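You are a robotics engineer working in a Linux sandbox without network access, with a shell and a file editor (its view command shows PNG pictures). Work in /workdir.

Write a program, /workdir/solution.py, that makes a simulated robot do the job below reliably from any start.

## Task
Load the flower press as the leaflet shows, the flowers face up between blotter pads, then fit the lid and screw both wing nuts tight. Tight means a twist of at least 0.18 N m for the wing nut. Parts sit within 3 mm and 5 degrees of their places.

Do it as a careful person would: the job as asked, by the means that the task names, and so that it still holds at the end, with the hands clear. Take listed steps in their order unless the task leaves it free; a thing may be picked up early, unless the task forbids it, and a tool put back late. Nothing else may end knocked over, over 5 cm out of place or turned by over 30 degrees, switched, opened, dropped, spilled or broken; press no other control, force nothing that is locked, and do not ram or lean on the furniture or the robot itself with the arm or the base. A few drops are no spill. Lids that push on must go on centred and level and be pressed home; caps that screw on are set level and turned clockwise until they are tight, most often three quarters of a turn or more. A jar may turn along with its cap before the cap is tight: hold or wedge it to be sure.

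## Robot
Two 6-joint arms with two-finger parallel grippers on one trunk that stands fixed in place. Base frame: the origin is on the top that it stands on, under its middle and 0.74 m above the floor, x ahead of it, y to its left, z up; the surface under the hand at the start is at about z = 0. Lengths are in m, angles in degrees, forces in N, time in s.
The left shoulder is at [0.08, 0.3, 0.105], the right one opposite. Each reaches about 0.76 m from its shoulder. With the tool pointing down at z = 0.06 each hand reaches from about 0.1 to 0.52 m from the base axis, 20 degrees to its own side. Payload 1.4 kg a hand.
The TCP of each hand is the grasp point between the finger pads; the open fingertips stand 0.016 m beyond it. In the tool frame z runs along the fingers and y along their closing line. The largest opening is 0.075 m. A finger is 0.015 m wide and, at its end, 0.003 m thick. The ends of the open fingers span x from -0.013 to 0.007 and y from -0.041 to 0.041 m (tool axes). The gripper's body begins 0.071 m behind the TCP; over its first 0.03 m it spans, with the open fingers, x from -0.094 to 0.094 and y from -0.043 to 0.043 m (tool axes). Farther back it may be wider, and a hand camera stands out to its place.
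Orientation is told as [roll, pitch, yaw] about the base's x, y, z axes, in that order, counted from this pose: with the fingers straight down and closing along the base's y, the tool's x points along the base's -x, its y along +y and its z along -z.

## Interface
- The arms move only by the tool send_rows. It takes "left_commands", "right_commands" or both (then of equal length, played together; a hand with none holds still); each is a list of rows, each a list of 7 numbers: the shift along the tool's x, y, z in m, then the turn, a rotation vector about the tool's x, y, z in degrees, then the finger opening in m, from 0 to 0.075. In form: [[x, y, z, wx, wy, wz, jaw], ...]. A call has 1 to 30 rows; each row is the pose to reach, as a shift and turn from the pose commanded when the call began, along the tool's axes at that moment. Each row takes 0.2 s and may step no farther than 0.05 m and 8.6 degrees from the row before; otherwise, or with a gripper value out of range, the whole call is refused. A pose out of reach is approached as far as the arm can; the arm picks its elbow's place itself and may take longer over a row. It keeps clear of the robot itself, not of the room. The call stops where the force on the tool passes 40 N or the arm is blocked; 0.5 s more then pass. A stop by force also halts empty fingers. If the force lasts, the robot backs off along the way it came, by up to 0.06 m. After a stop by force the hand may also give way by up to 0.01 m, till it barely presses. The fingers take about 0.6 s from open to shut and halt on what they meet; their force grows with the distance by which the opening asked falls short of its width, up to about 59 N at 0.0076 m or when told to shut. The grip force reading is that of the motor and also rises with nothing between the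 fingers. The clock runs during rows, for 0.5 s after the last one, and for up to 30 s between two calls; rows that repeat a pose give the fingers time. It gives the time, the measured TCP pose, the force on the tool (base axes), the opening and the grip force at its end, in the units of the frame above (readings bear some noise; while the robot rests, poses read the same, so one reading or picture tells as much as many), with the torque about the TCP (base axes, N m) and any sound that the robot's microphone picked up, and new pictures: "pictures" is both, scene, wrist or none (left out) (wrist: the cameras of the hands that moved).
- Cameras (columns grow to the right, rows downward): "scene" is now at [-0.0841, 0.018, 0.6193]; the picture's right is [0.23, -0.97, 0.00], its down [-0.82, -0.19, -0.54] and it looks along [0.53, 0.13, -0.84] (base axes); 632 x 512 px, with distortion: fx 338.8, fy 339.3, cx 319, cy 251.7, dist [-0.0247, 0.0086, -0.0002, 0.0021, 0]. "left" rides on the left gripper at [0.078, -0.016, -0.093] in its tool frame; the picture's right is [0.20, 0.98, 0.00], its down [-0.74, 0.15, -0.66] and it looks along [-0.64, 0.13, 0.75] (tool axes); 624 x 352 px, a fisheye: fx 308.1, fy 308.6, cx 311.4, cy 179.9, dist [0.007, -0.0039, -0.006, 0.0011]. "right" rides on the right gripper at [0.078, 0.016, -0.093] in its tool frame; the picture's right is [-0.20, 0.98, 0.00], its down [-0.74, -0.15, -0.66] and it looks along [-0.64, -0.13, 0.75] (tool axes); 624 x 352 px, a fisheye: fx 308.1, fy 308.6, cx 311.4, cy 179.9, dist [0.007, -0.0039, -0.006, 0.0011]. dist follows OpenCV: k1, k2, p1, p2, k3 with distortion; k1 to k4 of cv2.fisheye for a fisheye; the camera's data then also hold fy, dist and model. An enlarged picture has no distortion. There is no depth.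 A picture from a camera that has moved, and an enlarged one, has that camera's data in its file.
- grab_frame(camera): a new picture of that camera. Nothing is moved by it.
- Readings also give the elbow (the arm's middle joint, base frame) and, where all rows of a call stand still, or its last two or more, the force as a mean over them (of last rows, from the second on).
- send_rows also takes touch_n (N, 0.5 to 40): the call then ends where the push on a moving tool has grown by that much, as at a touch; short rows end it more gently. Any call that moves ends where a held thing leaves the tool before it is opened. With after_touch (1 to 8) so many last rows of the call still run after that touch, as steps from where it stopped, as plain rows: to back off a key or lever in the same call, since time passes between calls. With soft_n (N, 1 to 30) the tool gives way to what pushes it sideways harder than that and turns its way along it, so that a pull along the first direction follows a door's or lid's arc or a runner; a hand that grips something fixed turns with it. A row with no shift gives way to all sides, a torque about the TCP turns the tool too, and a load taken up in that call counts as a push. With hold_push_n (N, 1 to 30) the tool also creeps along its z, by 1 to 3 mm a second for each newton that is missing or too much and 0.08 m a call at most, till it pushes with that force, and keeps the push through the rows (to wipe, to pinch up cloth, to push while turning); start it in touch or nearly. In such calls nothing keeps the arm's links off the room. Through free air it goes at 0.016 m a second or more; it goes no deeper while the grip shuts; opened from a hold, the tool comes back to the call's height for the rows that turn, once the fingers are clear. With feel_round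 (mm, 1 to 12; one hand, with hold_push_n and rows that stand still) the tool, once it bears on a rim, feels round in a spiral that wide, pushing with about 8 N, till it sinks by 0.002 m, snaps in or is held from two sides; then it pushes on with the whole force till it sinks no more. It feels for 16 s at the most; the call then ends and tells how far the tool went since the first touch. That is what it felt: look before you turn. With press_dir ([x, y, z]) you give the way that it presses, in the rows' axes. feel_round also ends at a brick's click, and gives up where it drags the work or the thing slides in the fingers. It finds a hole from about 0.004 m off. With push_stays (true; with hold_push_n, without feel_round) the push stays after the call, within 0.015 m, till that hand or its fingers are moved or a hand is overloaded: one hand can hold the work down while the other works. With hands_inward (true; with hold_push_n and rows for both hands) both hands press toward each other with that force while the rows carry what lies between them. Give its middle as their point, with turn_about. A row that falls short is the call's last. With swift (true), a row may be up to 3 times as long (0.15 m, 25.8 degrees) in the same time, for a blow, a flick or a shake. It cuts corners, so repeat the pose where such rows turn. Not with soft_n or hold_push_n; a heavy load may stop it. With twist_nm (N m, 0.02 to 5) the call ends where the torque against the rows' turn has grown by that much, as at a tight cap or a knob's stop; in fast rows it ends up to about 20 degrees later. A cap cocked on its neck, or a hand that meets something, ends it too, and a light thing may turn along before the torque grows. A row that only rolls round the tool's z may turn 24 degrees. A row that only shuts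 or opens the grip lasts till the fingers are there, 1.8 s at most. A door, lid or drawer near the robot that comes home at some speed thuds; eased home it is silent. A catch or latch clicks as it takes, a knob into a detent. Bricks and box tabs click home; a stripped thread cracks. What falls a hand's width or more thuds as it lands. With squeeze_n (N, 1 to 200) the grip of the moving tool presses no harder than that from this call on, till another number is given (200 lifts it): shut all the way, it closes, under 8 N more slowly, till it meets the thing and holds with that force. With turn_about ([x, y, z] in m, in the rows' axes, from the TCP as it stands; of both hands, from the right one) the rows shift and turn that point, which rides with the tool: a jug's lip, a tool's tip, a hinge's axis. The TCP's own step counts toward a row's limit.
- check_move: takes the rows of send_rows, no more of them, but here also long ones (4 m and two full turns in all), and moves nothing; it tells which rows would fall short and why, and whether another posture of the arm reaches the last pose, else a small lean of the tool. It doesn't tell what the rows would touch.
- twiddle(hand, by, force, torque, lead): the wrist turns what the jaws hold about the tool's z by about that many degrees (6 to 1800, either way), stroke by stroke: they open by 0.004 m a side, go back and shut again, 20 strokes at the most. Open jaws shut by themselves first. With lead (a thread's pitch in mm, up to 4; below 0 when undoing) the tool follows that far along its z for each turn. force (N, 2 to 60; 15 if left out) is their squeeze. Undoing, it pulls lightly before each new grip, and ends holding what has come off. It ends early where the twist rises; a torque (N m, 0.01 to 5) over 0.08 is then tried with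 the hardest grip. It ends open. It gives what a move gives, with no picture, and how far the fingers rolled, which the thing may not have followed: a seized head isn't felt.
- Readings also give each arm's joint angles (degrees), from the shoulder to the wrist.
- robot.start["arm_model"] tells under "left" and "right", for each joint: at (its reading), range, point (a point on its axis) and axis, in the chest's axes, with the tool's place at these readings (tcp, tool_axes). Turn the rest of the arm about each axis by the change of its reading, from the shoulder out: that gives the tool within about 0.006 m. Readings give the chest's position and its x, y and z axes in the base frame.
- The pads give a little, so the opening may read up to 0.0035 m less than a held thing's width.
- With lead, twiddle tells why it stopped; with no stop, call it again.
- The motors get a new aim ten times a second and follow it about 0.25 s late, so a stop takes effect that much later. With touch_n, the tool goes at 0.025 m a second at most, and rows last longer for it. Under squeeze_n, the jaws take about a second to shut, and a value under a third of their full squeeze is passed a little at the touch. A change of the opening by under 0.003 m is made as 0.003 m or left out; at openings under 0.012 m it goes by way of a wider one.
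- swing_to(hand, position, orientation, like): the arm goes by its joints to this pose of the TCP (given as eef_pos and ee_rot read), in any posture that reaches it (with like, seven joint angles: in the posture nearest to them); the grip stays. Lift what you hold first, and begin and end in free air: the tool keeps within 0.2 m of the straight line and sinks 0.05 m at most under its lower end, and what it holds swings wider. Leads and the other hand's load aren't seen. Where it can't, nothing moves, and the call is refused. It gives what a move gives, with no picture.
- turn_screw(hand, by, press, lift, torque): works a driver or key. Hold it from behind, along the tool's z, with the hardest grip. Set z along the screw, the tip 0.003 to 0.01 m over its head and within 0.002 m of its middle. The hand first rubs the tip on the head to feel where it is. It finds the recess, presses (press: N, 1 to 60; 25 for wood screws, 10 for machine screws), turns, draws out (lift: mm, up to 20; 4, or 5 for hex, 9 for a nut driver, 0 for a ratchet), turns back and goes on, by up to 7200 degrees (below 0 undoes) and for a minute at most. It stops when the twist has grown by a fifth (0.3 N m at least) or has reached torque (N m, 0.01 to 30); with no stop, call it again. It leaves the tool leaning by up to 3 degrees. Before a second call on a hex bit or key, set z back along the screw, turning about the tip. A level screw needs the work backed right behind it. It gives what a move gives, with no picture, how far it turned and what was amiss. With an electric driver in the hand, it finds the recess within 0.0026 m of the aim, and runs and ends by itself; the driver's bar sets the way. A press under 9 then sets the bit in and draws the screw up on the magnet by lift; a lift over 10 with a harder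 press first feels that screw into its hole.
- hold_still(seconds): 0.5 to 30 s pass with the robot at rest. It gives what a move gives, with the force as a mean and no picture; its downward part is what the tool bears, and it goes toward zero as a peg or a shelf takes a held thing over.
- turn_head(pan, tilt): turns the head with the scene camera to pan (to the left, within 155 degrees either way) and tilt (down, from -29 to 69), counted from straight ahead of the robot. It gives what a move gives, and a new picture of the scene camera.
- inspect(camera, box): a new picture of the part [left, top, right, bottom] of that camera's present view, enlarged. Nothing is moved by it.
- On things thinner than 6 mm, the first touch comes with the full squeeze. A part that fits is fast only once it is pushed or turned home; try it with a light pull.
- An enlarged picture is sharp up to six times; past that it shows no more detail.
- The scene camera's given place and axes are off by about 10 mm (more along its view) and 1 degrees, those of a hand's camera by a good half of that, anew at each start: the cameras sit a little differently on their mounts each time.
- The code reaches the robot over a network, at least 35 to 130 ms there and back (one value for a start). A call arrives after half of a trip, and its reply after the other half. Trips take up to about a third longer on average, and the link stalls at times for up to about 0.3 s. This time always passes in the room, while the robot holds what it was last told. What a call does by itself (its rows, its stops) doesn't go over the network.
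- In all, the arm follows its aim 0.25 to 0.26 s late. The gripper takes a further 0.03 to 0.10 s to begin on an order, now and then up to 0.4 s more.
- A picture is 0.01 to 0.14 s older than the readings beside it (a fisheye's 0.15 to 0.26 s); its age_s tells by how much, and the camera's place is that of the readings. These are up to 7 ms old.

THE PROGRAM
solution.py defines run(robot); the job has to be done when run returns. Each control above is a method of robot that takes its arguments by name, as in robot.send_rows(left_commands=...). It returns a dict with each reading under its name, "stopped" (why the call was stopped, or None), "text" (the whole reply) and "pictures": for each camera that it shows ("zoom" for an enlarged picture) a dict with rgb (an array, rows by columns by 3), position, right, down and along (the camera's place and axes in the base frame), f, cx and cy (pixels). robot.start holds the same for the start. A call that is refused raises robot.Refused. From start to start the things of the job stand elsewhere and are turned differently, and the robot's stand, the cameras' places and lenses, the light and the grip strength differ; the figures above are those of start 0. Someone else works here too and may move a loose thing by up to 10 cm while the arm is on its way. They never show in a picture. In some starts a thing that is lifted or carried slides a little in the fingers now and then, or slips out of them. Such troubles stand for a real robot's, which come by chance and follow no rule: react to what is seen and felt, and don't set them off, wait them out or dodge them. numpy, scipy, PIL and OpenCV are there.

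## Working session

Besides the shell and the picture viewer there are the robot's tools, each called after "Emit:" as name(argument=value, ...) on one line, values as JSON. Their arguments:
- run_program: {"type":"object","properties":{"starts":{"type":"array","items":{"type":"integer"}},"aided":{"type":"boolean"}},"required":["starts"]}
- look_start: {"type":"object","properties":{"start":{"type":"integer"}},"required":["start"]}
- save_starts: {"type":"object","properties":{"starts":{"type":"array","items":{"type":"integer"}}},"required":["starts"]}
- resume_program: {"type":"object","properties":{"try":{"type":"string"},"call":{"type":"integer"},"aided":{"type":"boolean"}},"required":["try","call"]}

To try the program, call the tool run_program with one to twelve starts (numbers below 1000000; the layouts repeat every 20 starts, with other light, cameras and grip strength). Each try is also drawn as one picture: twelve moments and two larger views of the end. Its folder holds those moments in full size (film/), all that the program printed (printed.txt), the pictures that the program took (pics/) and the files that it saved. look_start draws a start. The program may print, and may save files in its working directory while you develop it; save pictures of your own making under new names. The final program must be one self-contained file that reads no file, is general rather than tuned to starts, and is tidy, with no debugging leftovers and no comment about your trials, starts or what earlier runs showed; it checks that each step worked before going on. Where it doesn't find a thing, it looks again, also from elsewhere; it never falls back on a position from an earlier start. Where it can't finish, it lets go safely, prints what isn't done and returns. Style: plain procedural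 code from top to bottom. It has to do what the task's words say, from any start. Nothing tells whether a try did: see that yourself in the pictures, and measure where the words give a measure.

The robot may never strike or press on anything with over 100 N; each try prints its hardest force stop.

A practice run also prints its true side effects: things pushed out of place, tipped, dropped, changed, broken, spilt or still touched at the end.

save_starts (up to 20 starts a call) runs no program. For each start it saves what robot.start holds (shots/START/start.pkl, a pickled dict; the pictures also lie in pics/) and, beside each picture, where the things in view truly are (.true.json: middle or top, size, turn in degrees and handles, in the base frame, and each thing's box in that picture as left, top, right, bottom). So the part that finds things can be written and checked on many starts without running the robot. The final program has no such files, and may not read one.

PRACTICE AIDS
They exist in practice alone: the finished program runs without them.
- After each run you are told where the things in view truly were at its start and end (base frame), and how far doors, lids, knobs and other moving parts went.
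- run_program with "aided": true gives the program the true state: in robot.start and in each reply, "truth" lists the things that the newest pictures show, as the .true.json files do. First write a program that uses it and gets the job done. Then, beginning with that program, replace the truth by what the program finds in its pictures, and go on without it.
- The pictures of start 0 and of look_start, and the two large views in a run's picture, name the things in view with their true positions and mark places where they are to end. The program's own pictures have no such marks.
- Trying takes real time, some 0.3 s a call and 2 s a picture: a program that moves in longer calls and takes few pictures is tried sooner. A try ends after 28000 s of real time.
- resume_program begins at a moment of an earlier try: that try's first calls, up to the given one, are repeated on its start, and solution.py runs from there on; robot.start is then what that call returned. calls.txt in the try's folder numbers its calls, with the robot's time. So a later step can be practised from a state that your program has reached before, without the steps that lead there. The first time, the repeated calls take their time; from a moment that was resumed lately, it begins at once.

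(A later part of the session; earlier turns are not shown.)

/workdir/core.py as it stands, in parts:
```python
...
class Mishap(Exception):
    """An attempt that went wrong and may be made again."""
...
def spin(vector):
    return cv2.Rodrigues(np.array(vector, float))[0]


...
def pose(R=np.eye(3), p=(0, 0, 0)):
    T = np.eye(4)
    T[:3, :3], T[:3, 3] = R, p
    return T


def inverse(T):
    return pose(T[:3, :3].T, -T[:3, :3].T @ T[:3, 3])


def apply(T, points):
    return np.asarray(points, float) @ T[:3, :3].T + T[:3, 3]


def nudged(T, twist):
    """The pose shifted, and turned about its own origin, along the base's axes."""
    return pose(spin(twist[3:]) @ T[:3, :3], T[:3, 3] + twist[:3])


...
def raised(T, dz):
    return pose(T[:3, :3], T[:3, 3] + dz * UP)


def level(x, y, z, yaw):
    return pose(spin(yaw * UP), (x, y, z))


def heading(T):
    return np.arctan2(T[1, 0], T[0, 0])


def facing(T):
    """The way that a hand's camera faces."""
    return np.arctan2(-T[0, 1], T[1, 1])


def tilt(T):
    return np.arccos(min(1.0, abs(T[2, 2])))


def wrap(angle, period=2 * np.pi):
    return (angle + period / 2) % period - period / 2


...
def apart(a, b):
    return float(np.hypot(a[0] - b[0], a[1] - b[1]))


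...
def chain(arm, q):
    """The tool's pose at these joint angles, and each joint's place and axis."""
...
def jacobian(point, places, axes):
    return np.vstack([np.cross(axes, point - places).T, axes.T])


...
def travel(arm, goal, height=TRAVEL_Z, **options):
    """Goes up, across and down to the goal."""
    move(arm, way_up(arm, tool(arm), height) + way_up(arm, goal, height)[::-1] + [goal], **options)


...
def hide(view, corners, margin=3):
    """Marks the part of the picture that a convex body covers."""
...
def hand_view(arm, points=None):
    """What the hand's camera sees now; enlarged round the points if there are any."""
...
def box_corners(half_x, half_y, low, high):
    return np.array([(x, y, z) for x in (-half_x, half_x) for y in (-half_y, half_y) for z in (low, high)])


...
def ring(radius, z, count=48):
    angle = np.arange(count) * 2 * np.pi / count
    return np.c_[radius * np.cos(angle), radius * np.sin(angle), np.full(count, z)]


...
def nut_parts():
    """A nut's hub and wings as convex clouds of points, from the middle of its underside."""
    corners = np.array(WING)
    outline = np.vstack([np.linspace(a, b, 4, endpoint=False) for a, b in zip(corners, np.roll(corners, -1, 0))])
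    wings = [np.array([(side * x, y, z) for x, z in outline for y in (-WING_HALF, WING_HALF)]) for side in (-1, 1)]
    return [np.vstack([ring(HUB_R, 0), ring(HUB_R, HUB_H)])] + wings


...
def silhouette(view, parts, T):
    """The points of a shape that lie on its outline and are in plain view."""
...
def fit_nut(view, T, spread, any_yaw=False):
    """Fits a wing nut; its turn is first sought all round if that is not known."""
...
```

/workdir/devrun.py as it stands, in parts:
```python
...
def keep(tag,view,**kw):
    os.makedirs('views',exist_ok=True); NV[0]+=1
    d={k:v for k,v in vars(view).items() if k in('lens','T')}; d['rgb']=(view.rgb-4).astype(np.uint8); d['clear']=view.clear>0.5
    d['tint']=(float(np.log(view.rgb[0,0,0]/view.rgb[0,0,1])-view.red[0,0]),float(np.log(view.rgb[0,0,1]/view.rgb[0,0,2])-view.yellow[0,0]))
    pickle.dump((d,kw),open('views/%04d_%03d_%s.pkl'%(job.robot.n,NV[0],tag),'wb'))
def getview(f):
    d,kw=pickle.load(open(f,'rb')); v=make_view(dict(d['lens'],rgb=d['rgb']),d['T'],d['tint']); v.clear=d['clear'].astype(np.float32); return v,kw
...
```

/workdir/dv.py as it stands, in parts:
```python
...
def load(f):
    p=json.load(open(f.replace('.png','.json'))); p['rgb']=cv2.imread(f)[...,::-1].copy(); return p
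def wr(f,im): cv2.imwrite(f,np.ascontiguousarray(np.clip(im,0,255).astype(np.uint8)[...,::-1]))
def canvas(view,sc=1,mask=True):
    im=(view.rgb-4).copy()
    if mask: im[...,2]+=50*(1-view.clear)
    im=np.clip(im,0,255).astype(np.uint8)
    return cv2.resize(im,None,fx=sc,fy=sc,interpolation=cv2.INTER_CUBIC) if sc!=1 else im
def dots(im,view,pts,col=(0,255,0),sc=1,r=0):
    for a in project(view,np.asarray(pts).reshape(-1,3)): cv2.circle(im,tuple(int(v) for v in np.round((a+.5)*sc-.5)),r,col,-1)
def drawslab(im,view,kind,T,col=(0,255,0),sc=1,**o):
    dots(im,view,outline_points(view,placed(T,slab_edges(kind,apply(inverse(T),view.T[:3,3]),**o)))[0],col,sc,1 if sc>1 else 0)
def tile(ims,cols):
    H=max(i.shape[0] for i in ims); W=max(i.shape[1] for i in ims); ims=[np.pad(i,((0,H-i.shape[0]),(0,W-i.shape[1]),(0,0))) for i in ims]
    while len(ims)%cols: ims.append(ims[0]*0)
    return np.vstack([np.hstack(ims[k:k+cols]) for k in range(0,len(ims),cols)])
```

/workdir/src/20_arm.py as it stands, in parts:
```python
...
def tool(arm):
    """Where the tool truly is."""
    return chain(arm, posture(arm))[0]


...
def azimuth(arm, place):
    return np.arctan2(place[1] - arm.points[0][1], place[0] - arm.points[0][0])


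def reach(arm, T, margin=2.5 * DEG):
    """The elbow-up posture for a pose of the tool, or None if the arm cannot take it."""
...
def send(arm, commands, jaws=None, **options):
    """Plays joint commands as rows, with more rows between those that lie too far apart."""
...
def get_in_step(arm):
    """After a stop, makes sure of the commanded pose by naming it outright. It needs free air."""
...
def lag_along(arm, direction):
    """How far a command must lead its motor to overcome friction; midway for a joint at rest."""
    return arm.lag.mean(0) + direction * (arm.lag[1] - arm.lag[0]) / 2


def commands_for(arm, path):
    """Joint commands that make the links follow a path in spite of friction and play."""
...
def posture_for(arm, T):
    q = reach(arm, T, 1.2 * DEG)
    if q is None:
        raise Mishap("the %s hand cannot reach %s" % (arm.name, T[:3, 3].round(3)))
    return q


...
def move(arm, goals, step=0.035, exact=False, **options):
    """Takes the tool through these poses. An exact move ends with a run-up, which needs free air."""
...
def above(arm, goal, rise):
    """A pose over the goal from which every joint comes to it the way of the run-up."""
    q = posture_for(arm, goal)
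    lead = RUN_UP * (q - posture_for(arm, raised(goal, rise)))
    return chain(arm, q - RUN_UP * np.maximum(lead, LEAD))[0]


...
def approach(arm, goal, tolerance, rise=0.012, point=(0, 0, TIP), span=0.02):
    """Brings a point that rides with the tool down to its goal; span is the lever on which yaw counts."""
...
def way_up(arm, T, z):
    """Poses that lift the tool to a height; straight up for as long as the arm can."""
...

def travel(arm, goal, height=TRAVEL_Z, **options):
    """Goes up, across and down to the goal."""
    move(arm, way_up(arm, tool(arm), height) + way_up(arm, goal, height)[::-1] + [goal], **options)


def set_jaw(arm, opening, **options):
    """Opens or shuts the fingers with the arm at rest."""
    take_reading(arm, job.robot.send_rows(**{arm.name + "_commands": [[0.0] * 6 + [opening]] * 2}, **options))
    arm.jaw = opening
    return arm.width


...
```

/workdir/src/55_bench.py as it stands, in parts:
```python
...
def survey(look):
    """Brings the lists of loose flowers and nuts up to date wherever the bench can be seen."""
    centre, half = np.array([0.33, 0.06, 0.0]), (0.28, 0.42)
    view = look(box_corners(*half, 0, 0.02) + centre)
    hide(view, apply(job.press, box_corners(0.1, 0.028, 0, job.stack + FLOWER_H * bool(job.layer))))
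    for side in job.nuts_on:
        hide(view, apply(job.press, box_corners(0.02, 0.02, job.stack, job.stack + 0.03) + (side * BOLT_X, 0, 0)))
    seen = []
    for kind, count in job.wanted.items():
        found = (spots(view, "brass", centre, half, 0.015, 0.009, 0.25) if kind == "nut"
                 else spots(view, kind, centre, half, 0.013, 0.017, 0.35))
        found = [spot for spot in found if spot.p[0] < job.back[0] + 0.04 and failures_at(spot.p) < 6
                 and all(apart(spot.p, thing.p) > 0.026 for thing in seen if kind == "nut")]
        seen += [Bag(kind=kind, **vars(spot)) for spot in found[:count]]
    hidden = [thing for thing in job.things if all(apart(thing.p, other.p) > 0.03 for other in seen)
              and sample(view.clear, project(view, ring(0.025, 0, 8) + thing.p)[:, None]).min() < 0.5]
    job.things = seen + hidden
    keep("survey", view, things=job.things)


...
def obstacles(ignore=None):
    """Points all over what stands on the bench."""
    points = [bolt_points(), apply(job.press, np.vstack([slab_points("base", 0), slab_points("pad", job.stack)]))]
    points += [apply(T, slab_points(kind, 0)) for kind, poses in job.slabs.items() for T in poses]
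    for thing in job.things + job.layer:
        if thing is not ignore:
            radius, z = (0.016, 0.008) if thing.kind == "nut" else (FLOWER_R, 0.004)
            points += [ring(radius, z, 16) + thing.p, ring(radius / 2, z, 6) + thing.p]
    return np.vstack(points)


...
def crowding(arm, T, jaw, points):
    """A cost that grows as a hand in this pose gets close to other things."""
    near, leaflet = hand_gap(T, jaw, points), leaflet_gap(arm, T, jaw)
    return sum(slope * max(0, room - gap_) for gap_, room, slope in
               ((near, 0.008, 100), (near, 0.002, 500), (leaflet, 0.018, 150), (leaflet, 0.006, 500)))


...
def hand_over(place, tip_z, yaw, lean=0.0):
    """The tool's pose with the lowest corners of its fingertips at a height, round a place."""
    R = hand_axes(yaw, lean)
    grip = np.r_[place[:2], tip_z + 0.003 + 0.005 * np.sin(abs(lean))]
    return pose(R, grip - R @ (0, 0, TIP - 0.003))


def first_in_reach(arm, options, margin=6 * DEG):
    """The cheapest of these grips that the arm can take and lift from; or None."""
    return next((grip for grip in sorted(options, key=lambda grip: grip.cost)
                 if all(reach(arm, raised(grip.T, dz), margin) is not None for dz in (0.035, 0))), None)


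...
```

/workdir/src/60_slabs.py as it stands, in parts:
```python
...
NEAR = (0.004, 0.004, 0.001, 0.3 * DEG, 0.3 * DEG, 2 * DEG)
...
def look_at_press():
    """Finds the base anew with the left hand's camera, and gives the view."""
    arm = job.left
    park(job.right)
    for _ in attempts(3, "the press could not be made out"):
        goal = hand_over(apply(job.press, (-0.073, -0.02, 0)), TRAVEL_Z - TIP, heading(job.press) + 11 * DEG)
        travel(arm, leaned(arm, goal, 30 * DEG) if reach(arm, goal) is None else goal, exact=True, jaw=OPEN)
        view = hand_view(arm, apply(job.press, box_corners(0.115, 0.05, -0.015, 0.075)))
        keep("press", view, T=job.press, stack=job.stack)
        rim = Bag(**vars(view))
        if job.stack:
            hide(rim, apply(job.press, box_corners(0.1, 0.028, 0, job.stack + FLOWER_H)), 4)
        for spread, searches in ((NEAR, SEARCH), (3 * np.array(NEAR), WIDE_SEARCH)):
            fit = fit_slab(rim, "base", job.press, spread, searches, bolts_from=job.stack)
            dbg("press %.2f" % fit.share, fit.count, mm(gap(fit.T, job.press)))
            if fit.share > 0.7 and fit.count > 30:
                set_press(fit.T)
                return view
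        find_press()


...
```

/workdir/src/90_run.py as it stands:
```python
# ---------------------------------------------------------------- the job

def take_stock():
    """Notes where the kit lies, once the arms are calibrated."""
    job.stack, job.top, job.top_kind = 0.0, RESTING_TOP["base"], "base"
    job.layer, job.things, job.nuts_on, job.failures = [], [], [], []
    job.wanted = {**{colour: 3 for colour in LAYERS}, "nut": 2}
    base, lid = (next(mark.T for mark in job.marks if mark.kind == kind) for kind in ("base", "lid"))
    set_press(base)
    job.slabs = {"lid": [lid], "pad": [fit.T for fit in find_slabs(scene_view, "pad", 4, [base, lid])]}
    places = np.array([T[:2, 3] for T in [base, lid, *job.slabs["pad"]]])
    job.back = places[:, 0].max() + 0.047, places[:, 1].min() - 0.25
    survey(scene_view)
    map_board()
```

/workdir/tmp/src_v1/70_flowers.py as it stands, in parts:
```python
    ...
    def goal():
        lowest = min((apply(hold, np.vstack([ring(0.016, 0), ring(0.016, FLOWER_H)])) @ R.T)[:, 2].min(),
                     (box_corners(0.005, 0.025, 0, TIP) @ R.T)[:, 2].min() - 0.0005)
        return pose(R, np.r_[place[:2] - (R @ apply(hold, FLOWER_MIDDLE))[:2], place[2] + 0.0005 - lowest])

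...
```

View /workdir/runs/017_start0/film.png

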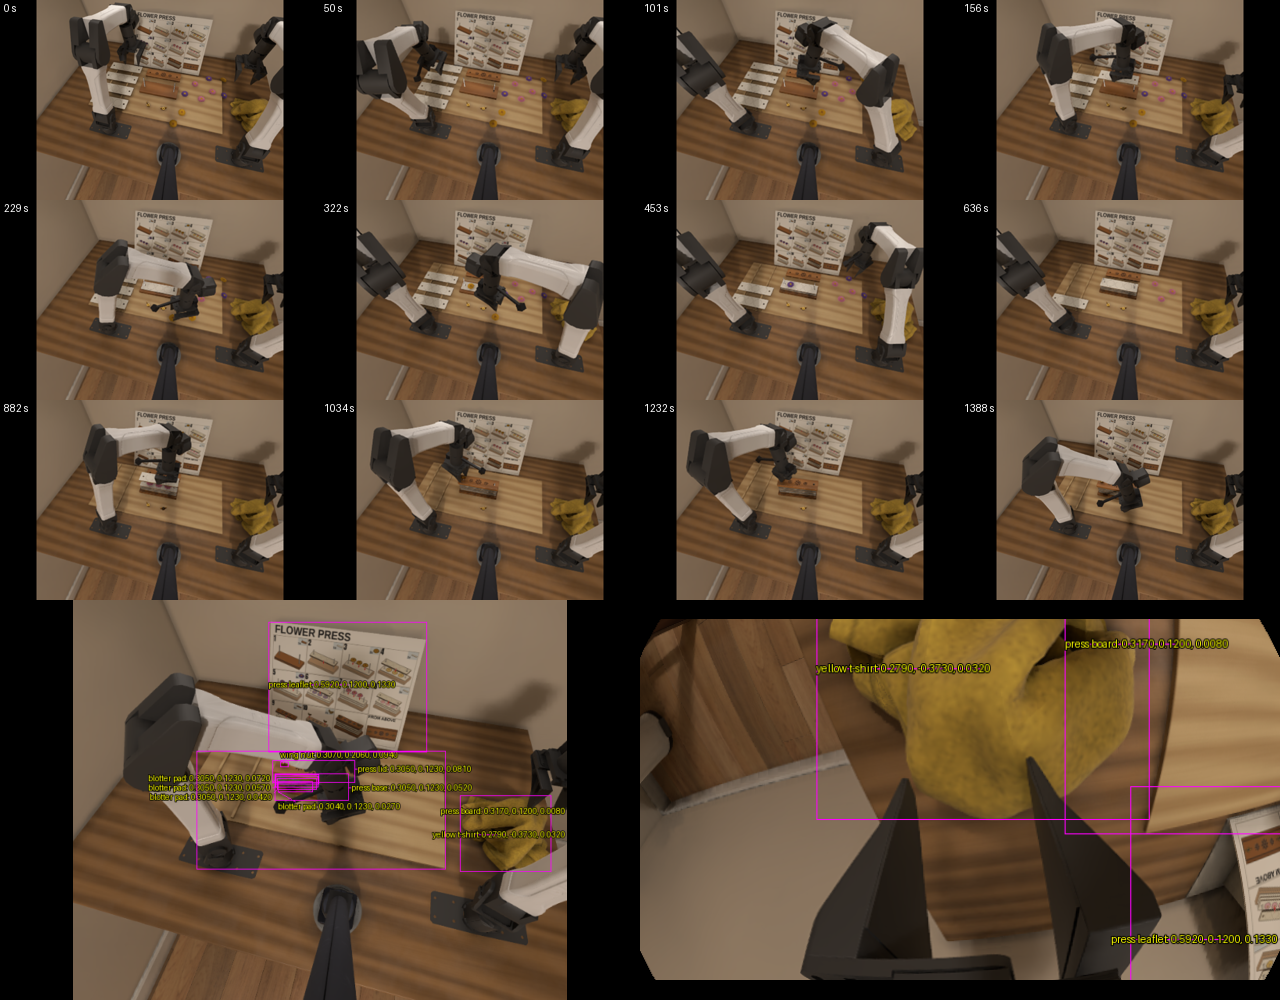

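```bash
cd /workdir && cut -c1-200 runs/017_start0/dbg.txt | grep -v "press base" | tail -n +120 | grep -v "back F\|shut F\|tool-nut"; python3 tmp/v5.py 2>&1 | head -3; cat tmp/v5.py; ls runs/017_start0/views | tr '\n' ' '
```

```text
[471 3473s] nut 0.93 0.86 [ 3.63 -3.82  3.5   0.37 -0.19 19.05] [313.85 203.17  88.46] yaw -91
[471 3473s]      T {'name': 'press lid', 'centre': [0.321, 0.125, 0.081], 'yaw': -85.0, 'tilt': 1, 'foot_top_z': [0.074, 0.088]}
[471 3473s]      T {'name': 'wing nut', 'centre': [0.312, 0.207, 0.095], 'yaw': 90.0, 'tilt': 0, 'foot_top_z': [0.087, 0.104]}
[473 3525s] turned 13 F [0.4, 2.2, -0.2] M [0.17, 0.06, 0.06] w 0.0137 lag [ 0.2  0.3 -0.6  0.5 -1.3 -0.3] yaw -109.4 [310.06 210.06  86.42]
[476 3546s] nut 0.94 0.92 [ 2.7  -7.07  2.94  0.19 -0.76 20.13] [313.03 203.72  87.8 ] yaw -89
[476 3546s]      T {'name': 'press lid', 'centre': [0.32, 0.126, 0.081], 'yaw': -84.0, 'tilt': 1, 'foot_top_z': [0.074, 0.088]}
[476 3546s]      T {'name': 'wing nut', 'centre': [0.31, 0.207, 0.095], 'yaw': -88.0, 'tilt': 0, 'foot_top_z': [0.086, 0.104]}
[479 3585s] turned 14 F [1.8, -1.7, 1.0] M [0.03, 0.05, 0.06] w 0.0133 lag [ 0.3  0.2 -0.5  0.4  0.5  0. ] yaw -110.0 [308.62 207.28  86.46]
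[482 3610s] nut 0.97 0.97 [-0.52 -2.83  2.25 -0.21 -0.87 14.49] [308.35 205.13  87.13] yaw -96
[482 3610s]      T {'name': 'press lid', 'centre': [0.317, 0.127, 0.082], 'yaw': -83.0, 'tilt': 2, 'foot_top_z': [0.072, 0.092]}
[482 3610s]      T {'name': 'wing nut', 'centre': [0.306, 0.208, 0.094], 'yaw': 87.0, 'tilt': 0, 'foot_top_z': [0.086, 0.103]}
[485 3663s] turned 15 F [1.7, 0.4, 0.3] M [0.12, 0.04, 0.0] w 0.0133 lag [ 0.1 -0.  -0.4  0.3 -0.5 -0.1] yaw -110.0 [309.34 208.3   85.93]
[488 3684s] nut 0.95 0.91 [-1.42 -3.93  1.9   0.84 -0.13 -5.12] [308.18 205.08  86.26] yaw -115
[488 3684s]      T {'name': 'press lid', 'centre': [0.316, 0.126, 0.085], 'yaw': -83.0, 'tilt': 5, 'foot_top_z': [0.07, 0.101]}
[488 3684s]      T {'name': 'wing nut', 'centre': [0.306, 0.208, 0.094], 'yaw': -115.0, 'tilt': 0, 'foot_top_z': [0.085, 0.103]}
[490 3701s] !! call 490 send_rows stopped in row 9 (left hand): the torque grew by the amount asked; the commanded pose is now the measured one []
[490 3701s] turned 16 F [0.0, 0.8, 2.4] M [-0.07, -0.06, -0.1] w 0.0133 lag [ 0.6 -1.4  0.5 -0.7 -0.5  0.9] yaw 26.1 [308.12 208.21  86.33]
[491 3703s] nut 0.85 0.50 [-2.3  -0.95 -0.7   1.31 -2.23  1.47] [305.17 206.92  84.06] yaw 27
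[491 3703s]      T {'name': 'press lid', 'centre': [0.304, 0.125, 0.083], 'yaw': -91.0, 'tilt': 3, 'foot_top_z': [0.071, 0.096]}
[491 3703s]      T {'name': 'wing nut', 'centre': [0.306, 0.208, 0.094], 'yaw': -129.0, 'tilt': 0, 'foot_top_z': [0.085, 0.103]}
[494 3711s] CHECKPOINT nut1
[496 3716s] press 0.29 17 [ 0.1   3.06 -0.03 -0.   -0.01 -1.49]
[496 3716s] press 0.72 39 [-12.25   3.44  -0.04   0.03   0.25  -1.67]
[496 3716s]      T {'name': 'press lid', 'centre': [0.305, 0.125, 0.087], 'yaw': -92.0, 'tilt': 7, 'foot_top_z': [0.069, 0.106]}
[496 3716s]      T {'name': 'wing nut', 'centre': [0.307, 0.206, 0.094], 'yaw': -129.0, 'tilt': 0, 'foot_top_z': [0.085, 0.103]}
[497 3717s] nut namespace(kind='nut', p=array([0.218, 0.07 , 0.015]), score=0.798973798751831)
[499 3720s] nut 0.98 1.00 [ -0.61   0.98  -0.02   0.41   0.07 164.84] [217.39  70.98   7.98] yaw 110
[501 3723s] nut 0.96 1.00 [ 0.67  0.05 -0.02  0.08  0.02  0.41] [218.06  71.04   7.96] yaw 110
[502 3731s]    glide [0.59 2.17 4.83 7.03 0.67 1.3 ] [-1.63  4.2  -6.17  1.1   0.71  0.22]
[503 3737s]    glide [0.   0.7  0.6  0.08 0.32 0.07] [-1.87  4.39 -5.69  1.12  0.92  0.08]
[503 3737s] Traceback (most recent call last):
  File "/workdir/devrun.py", line 39, in guarded
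    try: fn(R)
         ~~^^^
  File "solution.py", line 51, in main
    run_down(1); checkpoint('nut2')
    ~~~~~~~~^^^
  File "solution.py", line 21, in run_down
    hold=take_nut(arm,nut); job.things=[t for t in job.things if t is not nut]; job.wanted['nut']-=1
  File "/workdir/core.py", line 1803, in take_nut
    approach(arm, grip.T, 0.0008, 0.014)
    ~~~~~~~~^^^^^^^^^^^^^^^^^^^^^^^^^^^^
  File "/workdir/core.py", line 432, in approach
    raise Mishap("the hand has landed on something")
core.Mishap: the hand has landed on something

[503 3737s] end cpu 7.117344214
Traceback (most recent call last):
  File "/workdir/tmp/v5.py", line 2, in <module>
    run=sys.argv[1]; ims=[]
from devrun import *
run=sys.argv[1]; ims=[]
for n in sys.argv[2:]:
    f=glob.glob('runs/%s/views/%04d_*'%(run,int(n)))[0]
    v,kw=getview(f); im=np.clip((canvas(v)/255.)**.7*270,0,255).astype(np.uint8)
    if 'T0' in kw:
        c=project(v,kw['T0'][:3,3]+(0,0,.004)).astype(int)
        if kw['T'] is not None: dots(im,v,apply(kw['T'],np.vstack([flower_parts()[0],[(0,0,HEART_Z)]])),(255,0,0),1,1)
        dots(im,v,apply(kw['T0'],[(0,0,HEART_Z)]),(0,0,255),1,2)
    else: c=project(v,apply(kw['T'],(-.03,0,0.01))).astype(int)
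    c=np.clip(c,200,np.maximum(200,np.array(im.shape[1::-1])-200))
    ims.append(im[c[1]-200:c[1]+200,c[0]-200:c[0]+200])
wr('tmp/a.png',tile(ims,3))
0379_001_press.pkl 0380_002_survey.pkl 0382_003_nut.pkl 0384_004_nut.pkl 0388_005_nut.pkl 0390_006_nut.pkl 0391_007_lidview.pkl 0397_008_nut.pkl 0399_009_nut.pkl 0401_010_nut.pkl 0404_011_nut.pkl 0407_012_nut.pkl 0410_013_nut.pkl 0415_014_nut.pkl 0420_015_nut.pkl 0426_016_nut.pkl 0431_017_nut.pkl 0437_018_nut.pkl 0443_019_nut.pkl 0449_020_nut.pkl 0454_021_nut.pkl 0460_022_nut.pkl 0465_023_nut.pkl 0471_024_nut.pkl 0476_025_nut.pkl 0482_026_nut.pkl 0488_027_nut.pkl 0491_028_nut.pkl 0496_029_press.pkl 0497_030_survey.pkl 0499_031_nut.pkl 0501_032_nut.pkl 
```

```bash
cd /workdir
cat > tmp/n2.py <<'E'
from devrun import *
W=pickle.load(open('runs/017_start0/w.pkl','rb')); n,st=pickle.load(open('runs/016_start0/ck_lid.pkl','rb')); arm=st['left']
L=[];TQ=[]
for n,c,m,F,M,ok in W:
    if not ok or c is None: continue
    T,pl,ax=chain(arm.model,m); J=jacobian(T[:3,3],pl,ax); L.append((c-m)/DEG); TQ.append(J.T@np.r_[F,M])
L=np.array(L);TQ=np.array(TQ)
for j in range(6):
    a=np.polyfit(L[:,j],TQ[:,j],1); print(j,a,'kp Nm/rad',-a[0]/DEG,'res',np.std(TQ[:,j]-np.polyval(a,L[:,j])).round(3),'range',L[:,j].min().round(1),L[:,j].max().round(1))
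print(arm.lag/DEG, arm.errors[:10]/DEG)
print(pickle.load(open('runs/017_start0/log.pkl','rb'))[22][3])
E
python3 tmp/n2.py
cat > tmp/v6.py <<'E'
from devrun import *
run=sys.argv[1]; ims=[]
for n in sys.argv[2:]:
    f=sorted(glob.glob('runs/%s/views/%04d_*'%(run,int(n))))[-1]
    v,kw=getview(f); im=np.clip((canvas(v)/255.)**.7*270,0,255).astype(np.uint8)
    if f.endswith('_nut.pkl'): dots(im,v,apply(kw['T'],silhouette(v,nut_parts(),kw['T'])),(255,0,0),1,1)
    elif 'lid' in f: drawslab(im,v,'lid',kw['T'])
    s=420/max(im.shape[:2]); ims.append(cv2.resize(im,None,fx=s,fy=s,interpolation=cv2.INTER_AREA))
wr('tmp/a.png',tile(ims,3))
E
python3 tmp/v6.py 017_start0 384 388 391 397 399 404 407 476 496
```

```text
0 [-0.2883 -0.0023] kp Nm/rad 16.518149925900154 res 0.222 range -0.2 0.4
1 [-0.3832 -0.0713] kp Nm/rad 21.957082708090066 res 0.248 range -0.6 0.5
2 [-0.5881 -0.4162] kp Nm/rad 33.69404018009244 res 0.444 range -0.8 0.3
3 [-0.2938 -0.0784] kp Nm/rad 16.835610683109145 res 0.263 range -1.3 0.5
4 [-0.1935  0.1003] kp Nm/rad 11.085413120638261 res 0.121 range -1.3 1.3
5 [ 0.0007 -0.0073] kp Nm/rad -0.03992408336177217 res 0.059 range -2.1 0.8
[[-0.6    -1.6    -1.2    -0.8264 -0.9    -1.1   ]
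 [ 0.4628  1.2481  0.3025  1.      1.6638  1.0415]] [ 0.2149  0.1613  0.0678 -1.4628 -0.9084 -1.5352  0.6992 -0.7427  7.0055  8.8188]
{'stopped': None, 'time': 1003.4, 'left_eef_pos': [0.3276, 0.21, 0.1092], 'left_ee_rot': [-2.0, -11.3, -108.3], 'left_contact_force': [-1.0, 0.8, -1.5], 'left_wrist_torque': [0.08, -0.01, 0.0], 'left_width': 0.0141, 'left_grasp_force': 29.2, 'left_joint angles': [20.7, 4.0, 0.0, 102.8, 74.7, 78.6, -87.9], 'left_elbow': [0.096, 0.286, 0.368], 'right_eef_pos': [0.2915, -0.4046, 0.127], 'right_ee_rot': [-1.2, -1.3, 0.5], 'right_contact_force': [1.1, -0.6, 0.2], 'right_wrist_torque': [-0.09, 0.03, 0.01], 'right_width': 0.0502, 'right_grasp_force': 0.0, 'right_joint angles': [-20.3, 3.3, 0.0, 100.5, 74.5, 90.7, -20.8], 'right_elbow': [0.093, -0.3119, 0.3688], "left joints allow a turn about the tool's z of": [20.0, -220.0], 'chest position': [0.0, -0.0001, 0.1049], 'chest axes': [[1.0, 0.0, 0.0], [0.0, 1.0, 0.0], [0.0, 0.0, 1.0]], 'head pan, tilt': [13.4, 57.1], 'truth': [{'name': 'press base', 'centre': [0.327, 0.12, 0.052], 'size': [0.21, 0.08, 0.088], 'yaw': -90.0, 'tilt': 0, 'foot_top_z': [0.008, 0.096]}, {'name': 'blotter pad', 'centre': [0.327, 0.121, 0.071], 'size': [0.2, 0.056, 0.006], 'yaw': 90.0, 'tilt': 0, 'foot_top_z': [0.068, 0.074]}, {'name': 'yellow chrysanthemum head', 'centre': [0.327, 0.072, 0.034], 'size': [0.038, 0.038, 0.009], 'yaw': 120.0, 'tilt': 0, 'foot_top_z': [0.03, 0.039]}, {'name': 'yellow chrysanthemum head', 'centre': [0.327, 0.121, 0.034], 'size': [0.038, 0.038, 0.009], 'yaw': 0.0, 'tilt': 0, 'foot_top_z': [0.03, 0.039]}, {'name': 'yellow chrysanthemum head', 'centre': [0.327, 0.168, 0.034], 'size': [0.038, 0.038, 0.009], 'yaw': 135.0, 'tilt': 0, 'foot_top_z': [0.03, 0.039]}, {'name': 'blotter pad', 'centre': [0.327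, 0.121, 0.057], 'size': [0.2, 0.056, 0.006], 'yaw': -90.0, 'tilt': 0, 'foot_top_z': [0.054, 0.06]}, {'name': 'purple aster head', 'centre': [0.326, 0.121, 0.049], 'size': [0.038, 0.038, 0.009], 'yaw': 112.0, 'tilt': 0, 'foot_top_z': [0.045, 0.054]}, {'name': 'purple aster head', 'centre': [0.326, 0.169, 0.049], 'size': [0.038, 0.038, 0.009], 'yaw': -18.0, 'tilt': 0, 'foot_top_z': [0.045, 0.054]}, {'name': 'purple aster head', 'centre': [0.327, 0.074, 0.049], 'size': [0.038, 0.038, 0.009], 'yaw': -88.0, 'tilt': 0, 'foot_top_z': [0.045, 0.054]}, {'name': 'blotter pad', 'centre': [0.326, 0.121, 0.042], 'size': [0.2, 0.056, 0.006], 'yaw': -90.0, 'tilt': 0, 'foot_top_z': [0.039, 0.045]}, {'name': 'pink daisy head', 'centre': [0.327, 0.121, 0.064], 'size': [0.038, 0.038, 0.009], 'yaw': -59.0, 'tilt': 0, 'foot_top_z': [0.059, 0.068]}, {'name': 'pink daisy head', 'centre': [0.327, 0.17, 0.064], 'size': [0.038, 0.038, 0.009], 'yaw': 150.0, 'tilt': 0, 'foot_top_z': [0.059, 0.068]}, {'name': 'pink daisy head', 'centre': [0.327, 0.073, 0.064], 'size': [0.038, 0.038, 0.009], 'yaw': 86.0, 'tilt': 0, 'foot_top_z': [0.059, 0.068]}, {'name': 'blotter pad', 'centre': [0.327, 0.12, 0.027], 'size': [0.2, 0.056, 0.006], 'yaw': -90.0, 'tilt': 0, 'foot_top_z': [0.024, 0.03]}, {'name': 'press lid', 'centre': [0.326, 0.121, 0.08], 'size': [0.21, 0.058, 0.012], 'yaw': -90.0, 'tilt': 0, 'foot_top_z': [0.074, 0.086]}, {'name': 'wing nut', 'centre': [0.327, 0.203, 0.101], 'size': [0.034, 0.015, 0.018], 'yaw': 73.0, 'tilt': 0, 'foot_top_z': [0.093, 0.11]}]}
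```

View /workdir/tmp/a.png

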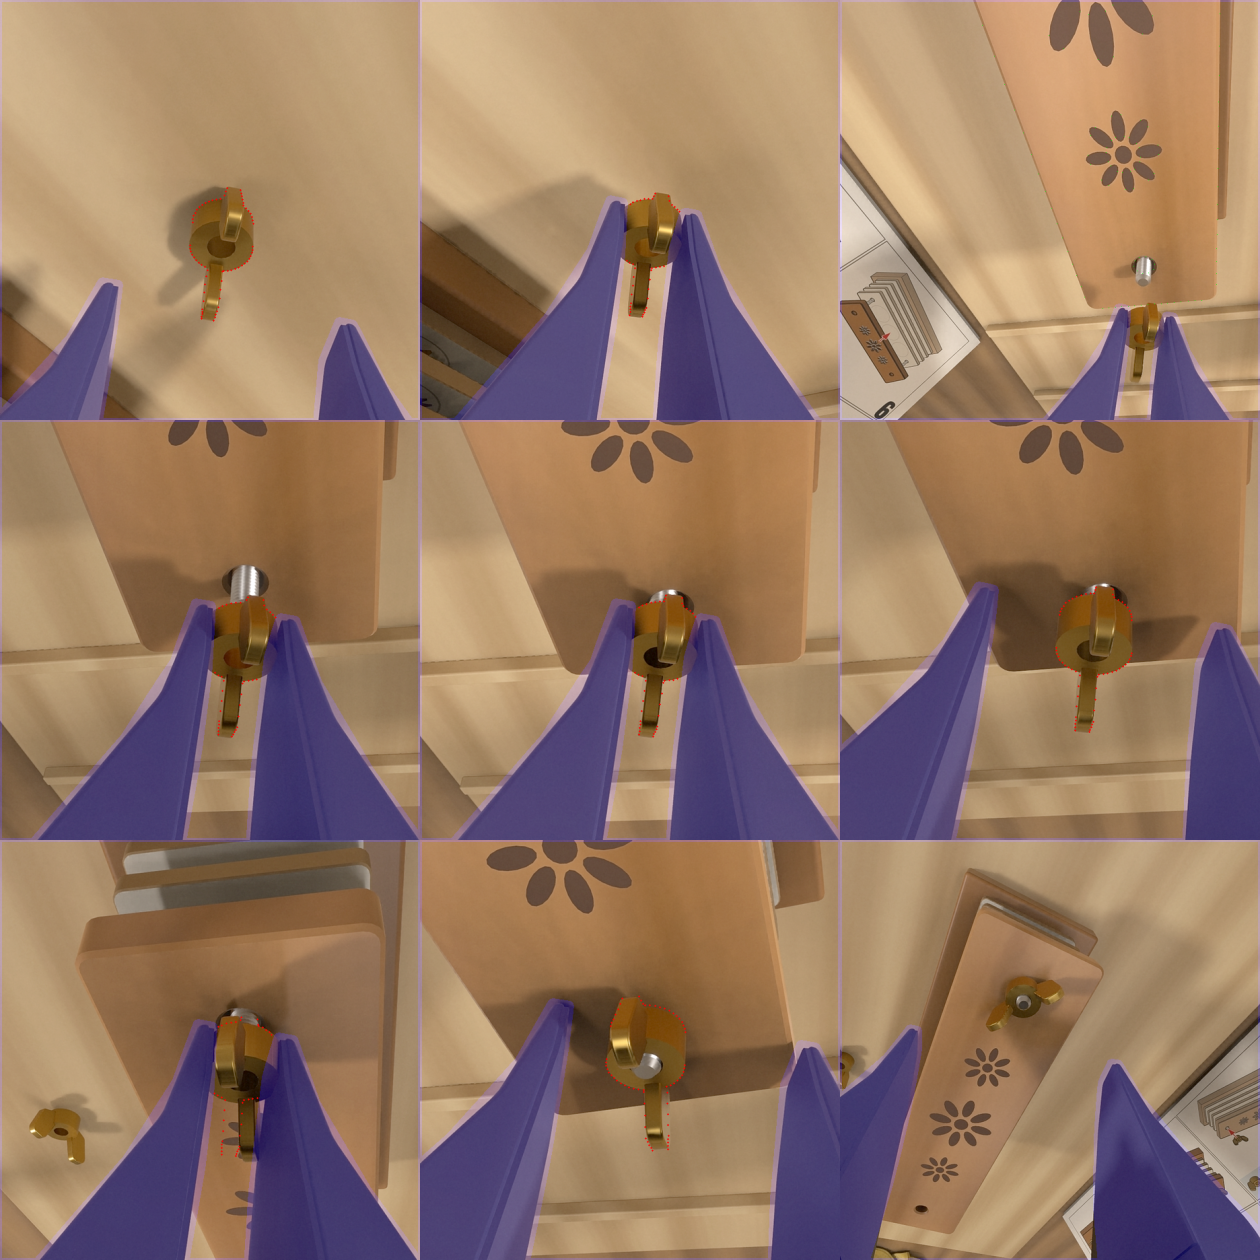

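```bash
cd /workdir && python3 - <<'E'
import re
s=open('src/20_arm.py').read()
s=s.replace('''def travel(arm, goal, height=TRAVEL_Z, **options):
    """Goes up, across and down to the goal."""
    move(arm, way_up(arm, tool(arm), height) + way_up(arm, goal, height)[::-1] + [goal], **options)''','''def travel(arm, goal, direct=False, **options):
    """Goes up, across and down to the goal, unless it is to go direct."""
    height = 0 if direct else job.travel_z
    move(arm, way_up(arm, tool(arm), height) + way_up(arm, goal, height)[::-1] + [goal], **options)''')
open('src/20_arm.py','w').write(s)
E
grep -n "TRAVEL_Z\|travel(" src/*.py | cut -c1-190; sed -n 1,40p src/50_calib.py
```

```text
src/00_head.py:37:TRAVEL_Z = 0.128
src/20_arm.py:323:def travel(arm, goal, direct=False, **options):
src/20_arm.py:340:    goal = pose(hand_axes(35 * DEG if side > 0 else 0), (x, y, TRAVEL_Z))
src/20_arm.py:342:        travel(arm, goal, step=0.04)
src/50_calib.py:160:def view_pose(arm, target, yaw, lean=0.0, roll=0.0, height=TRAVEL_Z, ahead=24 * DEG):
src/50_calib.py:189:                travel(arm, goal, 0.135 if good < 2 or arm is job.right else height, exact=True, pictures="wrist")
src/55_bench.py:14:                travel(arm, goal, exact=True, jaw=OPEN)
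src/55_bench.py:163:    travel(arm, goal, step=0.025, exact=True)
src/55_bench.py:170:    way = way_up(arm, tool(arm), TRAVEL_Z)
src/60_slabs.py:35:        goal = hand_over(apply(job.press, (-0.073, -0.02, 0)), TRAVEL_Z - TIP, heading(job.press) + 11 * DEG)
src/60_slabs.py:36:        travel(arm, leaned(arm, goal, 30 * DEG) if reach(arm, goal) is None else goal, exact=True, jaw=OPEN)
src/60_slabs.py:102:        travel(arm, above(arm, grip, 0.035), exact=True, jaw=OPEN)
src/60_slabs.py:142:    here, via = tool(arm), np.r_[arm.points[0][:2] + (0.25, 0.02), TRAVEL_Z + 0.004]
src/60_slabs.py:146:    move(arm, way + way_up(arm, goal, TRAVEL_Z)[::-1] + [goal], 0.025, **options)
src/70_flowers.py:76:        travel(arm, above(arm, grip.T, 0.03), TRAVEL_Z if apart(tool(arm)[:3, 3], flower.p) > 0.04 else 0,
src/80_nuts.py:38:        travel(arm, above(arm, grip.T, 0.03), TRAVEL_Z if apart(tool(arm)[:3, 3], nut.p) > 0.04 else 0, exact=True, jaw=NUT_JAW)
# ---------------------------------------------------------------- first survey and calibration

LOOSE = (0.012, 0.012, 0.012, 5 * DEG, 5 * DEG, 5 * DEG)
BENCH, BENCH_HALF = np.array([0.35, 0.15, 0.0]), (0.27, 0.50)


def board_tint(view, points):
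    """The commonest hue among the brighter of these points, which is the board's."""
    pixels = project(view, points.reshape(-1, 1, 3))
    smooth = [cv2.GaussianBlur(channel, (0, 0), 1.5) for channel in (view.red, view.yellow, view.light)]
    red, yellow, light, clear = (sample(channel, pixels)[:, 0] for channel in smooth + [view.clear])
    keep = (clear > 0.99) & (light >= np.median(light[clear > 0.99]))
    hues = np.c_[red, yellow][keep][::max(1, keep.sum() // 1500)]
    near = np.abs(hues[:, None] - hues[None]).max(-1) < 0.04
    return np.median(hues[near[near.sum(1).argmax()]], 0)


def find_slabs(look, kind, count, avoid=(), top=None, least=0.6):
    """Looks for slabs of a kind that lie on the bench, or at about the height top."""
    wide = look(box_corners(BENCH_HALF[0] + 0.05, BENCH_HALF[1] + 0.05, 0, 0.02) + BENCH)
    found = []

    def new(T):
        return not any(np.all(np.abs(apply(inverse(other), T[:3, 3])[:2]) < (0.08, 0.02))
                       for other in [*avoid, *(fit.T for fit in found)])

    for guess in slab_candidates(wide, kind, BENCH, *BENCH_HALF, top or RESTING_TOP[kind], count + 5):
        if len(found) < count and new(guess) and guess[0, 3] < job.back[0]:
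            view = look(apply(guess, box_corners(0.125, 0.06, -0.02, 0.08)))
            fit = fit_slab(view, kind, guess, LOOSE, WIDE_SEARCH)
            if fit.share > least and fit.count > 60 and new(fit.T):
                found.append(fit)
    return found


def first_survey():
    """Finds base, lid and pads; what the scene camera saw of them goes into the calibration."""
    job.scene_tint = None
    middle = ground_grid((0.33, 0.03), 0.15, 0.2, BOARD_TOP, 0.006)
    job.scene_tint = board_tint(scene_view(middle.reshape(-1, 3)), middle)
```

```bash
cd /workdir && python3 - <<'E'
s=open('src/20_arm.py').read()
s=s.replace('''def travel(arm, goal, direct=False, **options):
    """Goes up, across and down to the goal, unless it is to go direct."""
    height = 0 if direct else job.travel_z
''','''def travel(arm, goal, height=None, **options):
    """Goes up, across and down to the goal."""
    height = job.travel_z if height is None else height
''')
s=s.replace("(x, y, TRAVEL_Z))\n    if not arm.parked","(x, y, job.travel_z))\n    if not arm.parked")
open('src/20_arm.py','w').write(s)
s=open('src/55_bench.py').read()
s=s.replace("way = way_up(arm, tool(arm), TRAVEL_Z)","way = way_up(arm, tool(arm), job.travel_z)")
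s=s.replace("    for thing in job.things + job.layer:\n","    points += [apply(job.press, ring(0.017, BOLT_TOP - 0.005, 16) + (side * BOLT_X, 0, 0)) for side in job.nuts_on]\n    for thing in job.things + job.layer:\n")
open('src/55_bench.py','w').write(s)
s=open('src/60_slabs.py').read()
s=s.replace("0)), TRAVEL_Z - TIP, heading","0)), job.travel_z - TIP, heading")
s=s.replace("        for spread, searches in ((NEAR","        for side in job.nuts_on:\n            hide(rim, apply(job.press, box_corners(0.017, 0.017, job.stack, job.stack + 0.028) + (side * BOLT_X, 0, 0)))\n        for spread, searches in ((NEAR")
open('src/60_slabs.py','w').write(s)
s=open('src/70_flowers.py').read()
s=s.replace("TRAVEL_Z if apart(tool(arm)[:3, 3], flower.p) > 0.04 else 0","None if apart(tool(arm)[:3, 3], flower.p) > 0.04 else 0")
open('src/70_flowers.py','w').write(s)
s=open('src/90_run.py').read()
s=s.replace("job.layer, job.things, job.nuts_on, job.failures = [], [], [], []","job.layer, job.things, job.nuts_on, job.failures = [], [], {}, []")
open('src/90_run.py','w').write(s)
E
grep -n "def set_up" -A22 src/50_calib.py
cat > src/80_nuts.py <<'E'


# ---------------------------------------------------------------- wing nuts

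PITCH = 0.001
NUT_LEAN = 12 * DEG
NUT_JAW, WING_JAW = 0.046, 0.06
STANDING = (0.006, 0.006, 0.0003, 1 * DEG, 1 * DEG, 15 * DEG)
NUT_HELD = (0.002, 0.002, 0.001, 4 * DEG, 4 * DEG, 4 * DEG)
THREADED = (0.004, 0.004, 0.0005, 1 * DEG, 1 * DEG, 15 * DEG)
STIFFNESS = np.array([80.0, 80.0, 80.0, 40.0, 10.0, 10.0])


def see_nut(arm, T, spread, any_yaw=False):
    """Fits a nut near this pose in a close picture from a hand."""
    view = hand_view(arm, box_corners(0.03, 0.03, -0.008, 0.025) + T[:3, 3])
    fit = fit_nut(view, T, spread, any_yaw)
    keep("nut", view, T0=T, T=fit.T)
    dbg("nut %.2f %.2f" % (fit.cover, fit.snug), mm(gap(fit.T, T)), mm(fit.T[:3, 3]), "yaw %.0f" % (heading(fit.T) / DEG))
    if fit.cover < 0.8 or fit.snug < 0.6:
        raise Mishap("the nut is not where it was")
    return fit.T


def nut_grip(arm, nut, T):
    points, way, options = obstacles(nut), azimuth(arm, T[:3, 3]), []
    for turn in wrap(heading(T) - way, np.pi) + np.array([-np.pi, 0, np.pi]):
        for lean in np.arange(0, 25, 4) * DEG:
            grip = hand_over(T[:3, 3], T[2, 3] + 0.0015, way + turn, lean)
            cost = 0.1 * abs(turn) + 3 * abs(lean - NUT_LEAN) + crowding(arm, grip, NUT_JAW, points)
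            options.append(Bag(T=grip, arm=arm, cost=cost))
    return first_in_reach(arm, options, 4 * DEG)


def take_nut(arm, nut):
    """Picks up a nut by its hub; gives its pose in the hand."""
    T = level(*nut.p[:2], BOARD_TOP, azimuth(arm, nut.p))
    for looks in range(4):
        grip = nut_grip(arm, nut, T)
        if grip is None:
            raise Mishap("the nut lies out of reach")
        if looks == 3 or looks and np.linalg.norm(gap(grip.T, tool(arm))[3:]) < 12 * DEG:
            break
        travel(arm, above(arm, grip.T, 0.03), exact=True, jaw=NUT_JAW)
        T = see_nut(arm, T, STANDING, not looks)
    dbg("grip cost %.1f lean %.0f" % (grip.cost, tilt(grip.T) / DEG))
    approach(arm, grip.T, 0.0008, 0.014)
    width = set_jaw(arm, 0.0, squeeze_n=30)
    if abs(width - 2 * HUB_R + 0.0007) > 0.002:
        raise Mishap("the nut was not gripped")
    hold = inverse(tool(arm)) @ T
    hold[1, 3] = 0
    return hold


def turned(T, place, angle):
    """The pose turned about the upright through a place."""
    R = spin(angle * UP)
    return pose(R @ T[:3, :3], place + R @ (T[:3, 3] - place))


def arc(T, place, angle, drift=np.zeros(3)):
    """Poses that turn the tool about the upright through a place, which drifts meanwhile."""
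    count = int(abs(angle) / (7 * DEG)) + 1
    return [nudged(turned(T, place, share * angle), np.r_[share * drift, 0, 0, 0]) for share in np.arange(1, count + 1) / count]


def bolt_tip(side):
    return apply(job.press, (side * BOLT_X, 0, BOLT_TOP - RESTING_TOP["base"]))


def set_nut_on(side, hold):
    """Carries the held nut to a bolt and lowers it on to the thread; gives its pose in the hand."""
    arm, tip = job.left, bolt_tip(side)

    def hover(turn):
        T = pose(p=tip + 0.003 * UP) @ inverse(hold)
        return turned(T, tip, azimuth(arm, tip) + turn - facing(T))

    turn = next((turn for turn in np.arange(90, 0, -10) * DEG if reach(arm, raised(hover(turn), 0.012), 4 * DEG) is not None), 0)
    travel(arm, above(arm, hover(turn), 0.011), exact=True)
    hold = inverse(tool(arm)) @ see_nut(arm, tool(arm) @ hold, NUT_HELD)
    approach(arm, hover(turn), 0.0005, 0.009, hold[:3, 3])
    move(arm, [raised(tool(arm), -0.010)], 0.002)
    T = see_nut(arm, tool(arm) @ hold, NUT_HELD)
    dbg("sunk", mm(T[:3, 3] - tip), arm.reply["left_contact_force"])
    if T[2, 3] > tip[2] - 0.0015:
        raise Mishap("the nut would not go on to its bolt")
    job.nuts_on[side] = Bag(T=T, home=T[:3, 3].copy(), z=T[2, 3])
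    return inverse(tool(arm)) @ T


def turn_nut(nut, hold, **options):
    """Turns the held nut clockwise as far as the arm can; tells whether it went all the way."""
    arm = job.left
    T, place = tool(arm), (tool(arm) @ hold)[:3, 3]
    angle = wrap(facing(T) - azimuth(arm, place)) + 90 * DEG
    while angle > 0 and reach(arm, turned(T, place, -angle), 3 * DEG) is None:
        angle -= 3 * DEG
    drift = np.r_[(nut.home - place)[:2], -0.0005 - PITCH * angle / (2 * np.pi)]
    commands, motor, _ = commands_for(arm, [posture_for(arm, goal) for goal in arc(T, place, -angle, drift)])
    free = send(arm, commands + [commands[-1]] * 2 + [motor + lag_along(arm, 0)], **options)
    nut.z -= PITCH * ((facing(T) - facing(tool(arm)) + 0.5) % (2 * np.pi) - 0.5) / (2 * np.pi)
    nut.T = level(*nut.T[:2, 3], nut.z, heading(tool(arm) @ hold))
    dbg("turned", free, "%.0f" % (angle / DEG), "z %.1f" % (nut.z * 1000), arm.width, arm.reply["left_contact_force"], arm.reply["left_wrist_torque"])
    return free


def grip_on_bolt(nut):
    """Turns the open hand back round a nut and grips its hub or its wing tips; gives the nut's pose in the hand."""
    arm = job.left
    for looks in range(4):
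        place = nut.T[:3, 3]
        way = azimuth(arm, place)
        turn = wrap(heading(nut.T) - way - 55 * DEG, 90 * DEG) + 55 * DEG
        if reach(arm, hand_over(place, nut.z + 0.0025, way + turn, NUT_LEAN), 3.5 * DEG) is None:
            turn -= 90 * DEG
        grip = hand_over(place, nut.z + 0.0025, way + turn, NUT_LEAN)
        miss = np.abs(gap(grip @ pose(p=(0, 0, TIP)), tool(arm) @ pose(p=(0, 0, TIP))))
        dbg("   miss", mm(miss))
        if looks and np.all(miss < np.array([0.002, 0.002, 0.0013, 0.05, 0.05, 0.15]) * (1 + 0.2 * (looks - 1))):
            break
        back = wrap(facing(tool(arm)) - way) - turn
        move(arm, arc(grip, place, back)[::-1] + [grip], exact=True, jaw=WING_JAW)
        nut.T = see_nut(arm, level(*place[:2], nut.z, heading(nut.T)), THREADED)
    width = set_jaw(arm, 0.0, squeeze_n=30)
    if min(abs(width - 2 * HUB_R + 0.0007), abs(width - 0.0325)) > 0.0025:
        raise Mishap("the nut was not gripped")
    hold = inverse(tool(arm)) @ nut.T
    hold[1, 3] = 0
    return hold


def leave_nut(nut):
    """Lifts the open hand off a nut, facing outward, as it reaches highest so."""
    arm, place = job.left, nut.T[:3, 3]
    T = raised(tool(arm), 0.004)
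    way = arc(T, place, wrap(azimuth(arm, place) - facing(T)))
    move(arm, way + way_up(arm, way[-1], job.travel_z))
    get_in_step(arm)


def go_to_nut(side):
    """Brings the open hand down round a nut that sits on its bolt."""
    arm, nut, tip = job.left, job.nuts_on[side], bolt_tip(side)
    goal = hand_over(tip, nut.z + 0.022, azimuth(arm, tip), NUT_LEAN)
    travel(arm, goal, exact=True, jaw=WING_JAW)
    nut.T = see_nut(arm, level(*tip[:2], nut.z, 0), THREADED, True)
    nut.home = nut.T[:3, 3].copy()
    move(arm, [hand_over(nut.home, nut.z + 0.005, azimuth(arm, tip), NUT_LEAN)], 0.008)


def run_down(nut, z):
    """Turns a nut on, stroke by stroke, to a height or until it meets the lid."""
    while nut.z > z:
        free = turn_nut(nut, grip_on_bolt(nut), twist_nm=0.08)
        set_jaw(job.left, WING_JAW)
        if not free:
            break
    leave_nut(nut)
E
python3 - <<'E'
s=open('/workdir/src/50_calib.py').read()
print('job.robot' in s)
E
```

```text
204:def set_up(robot):
205-    job.robot = robot
206-    job.arms = job.left, job.right = [make_arm(name, robot.start) for name in ("left", "right")]
207-    job.scene_given = camera_pose(robot.start["pictures"]["scene"])
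208-    job.scene_lens = lens_of(robot.start["pictures"]["scene"])
209-    job.scene_errors = np.zeros(6)
210-
211-
True
```

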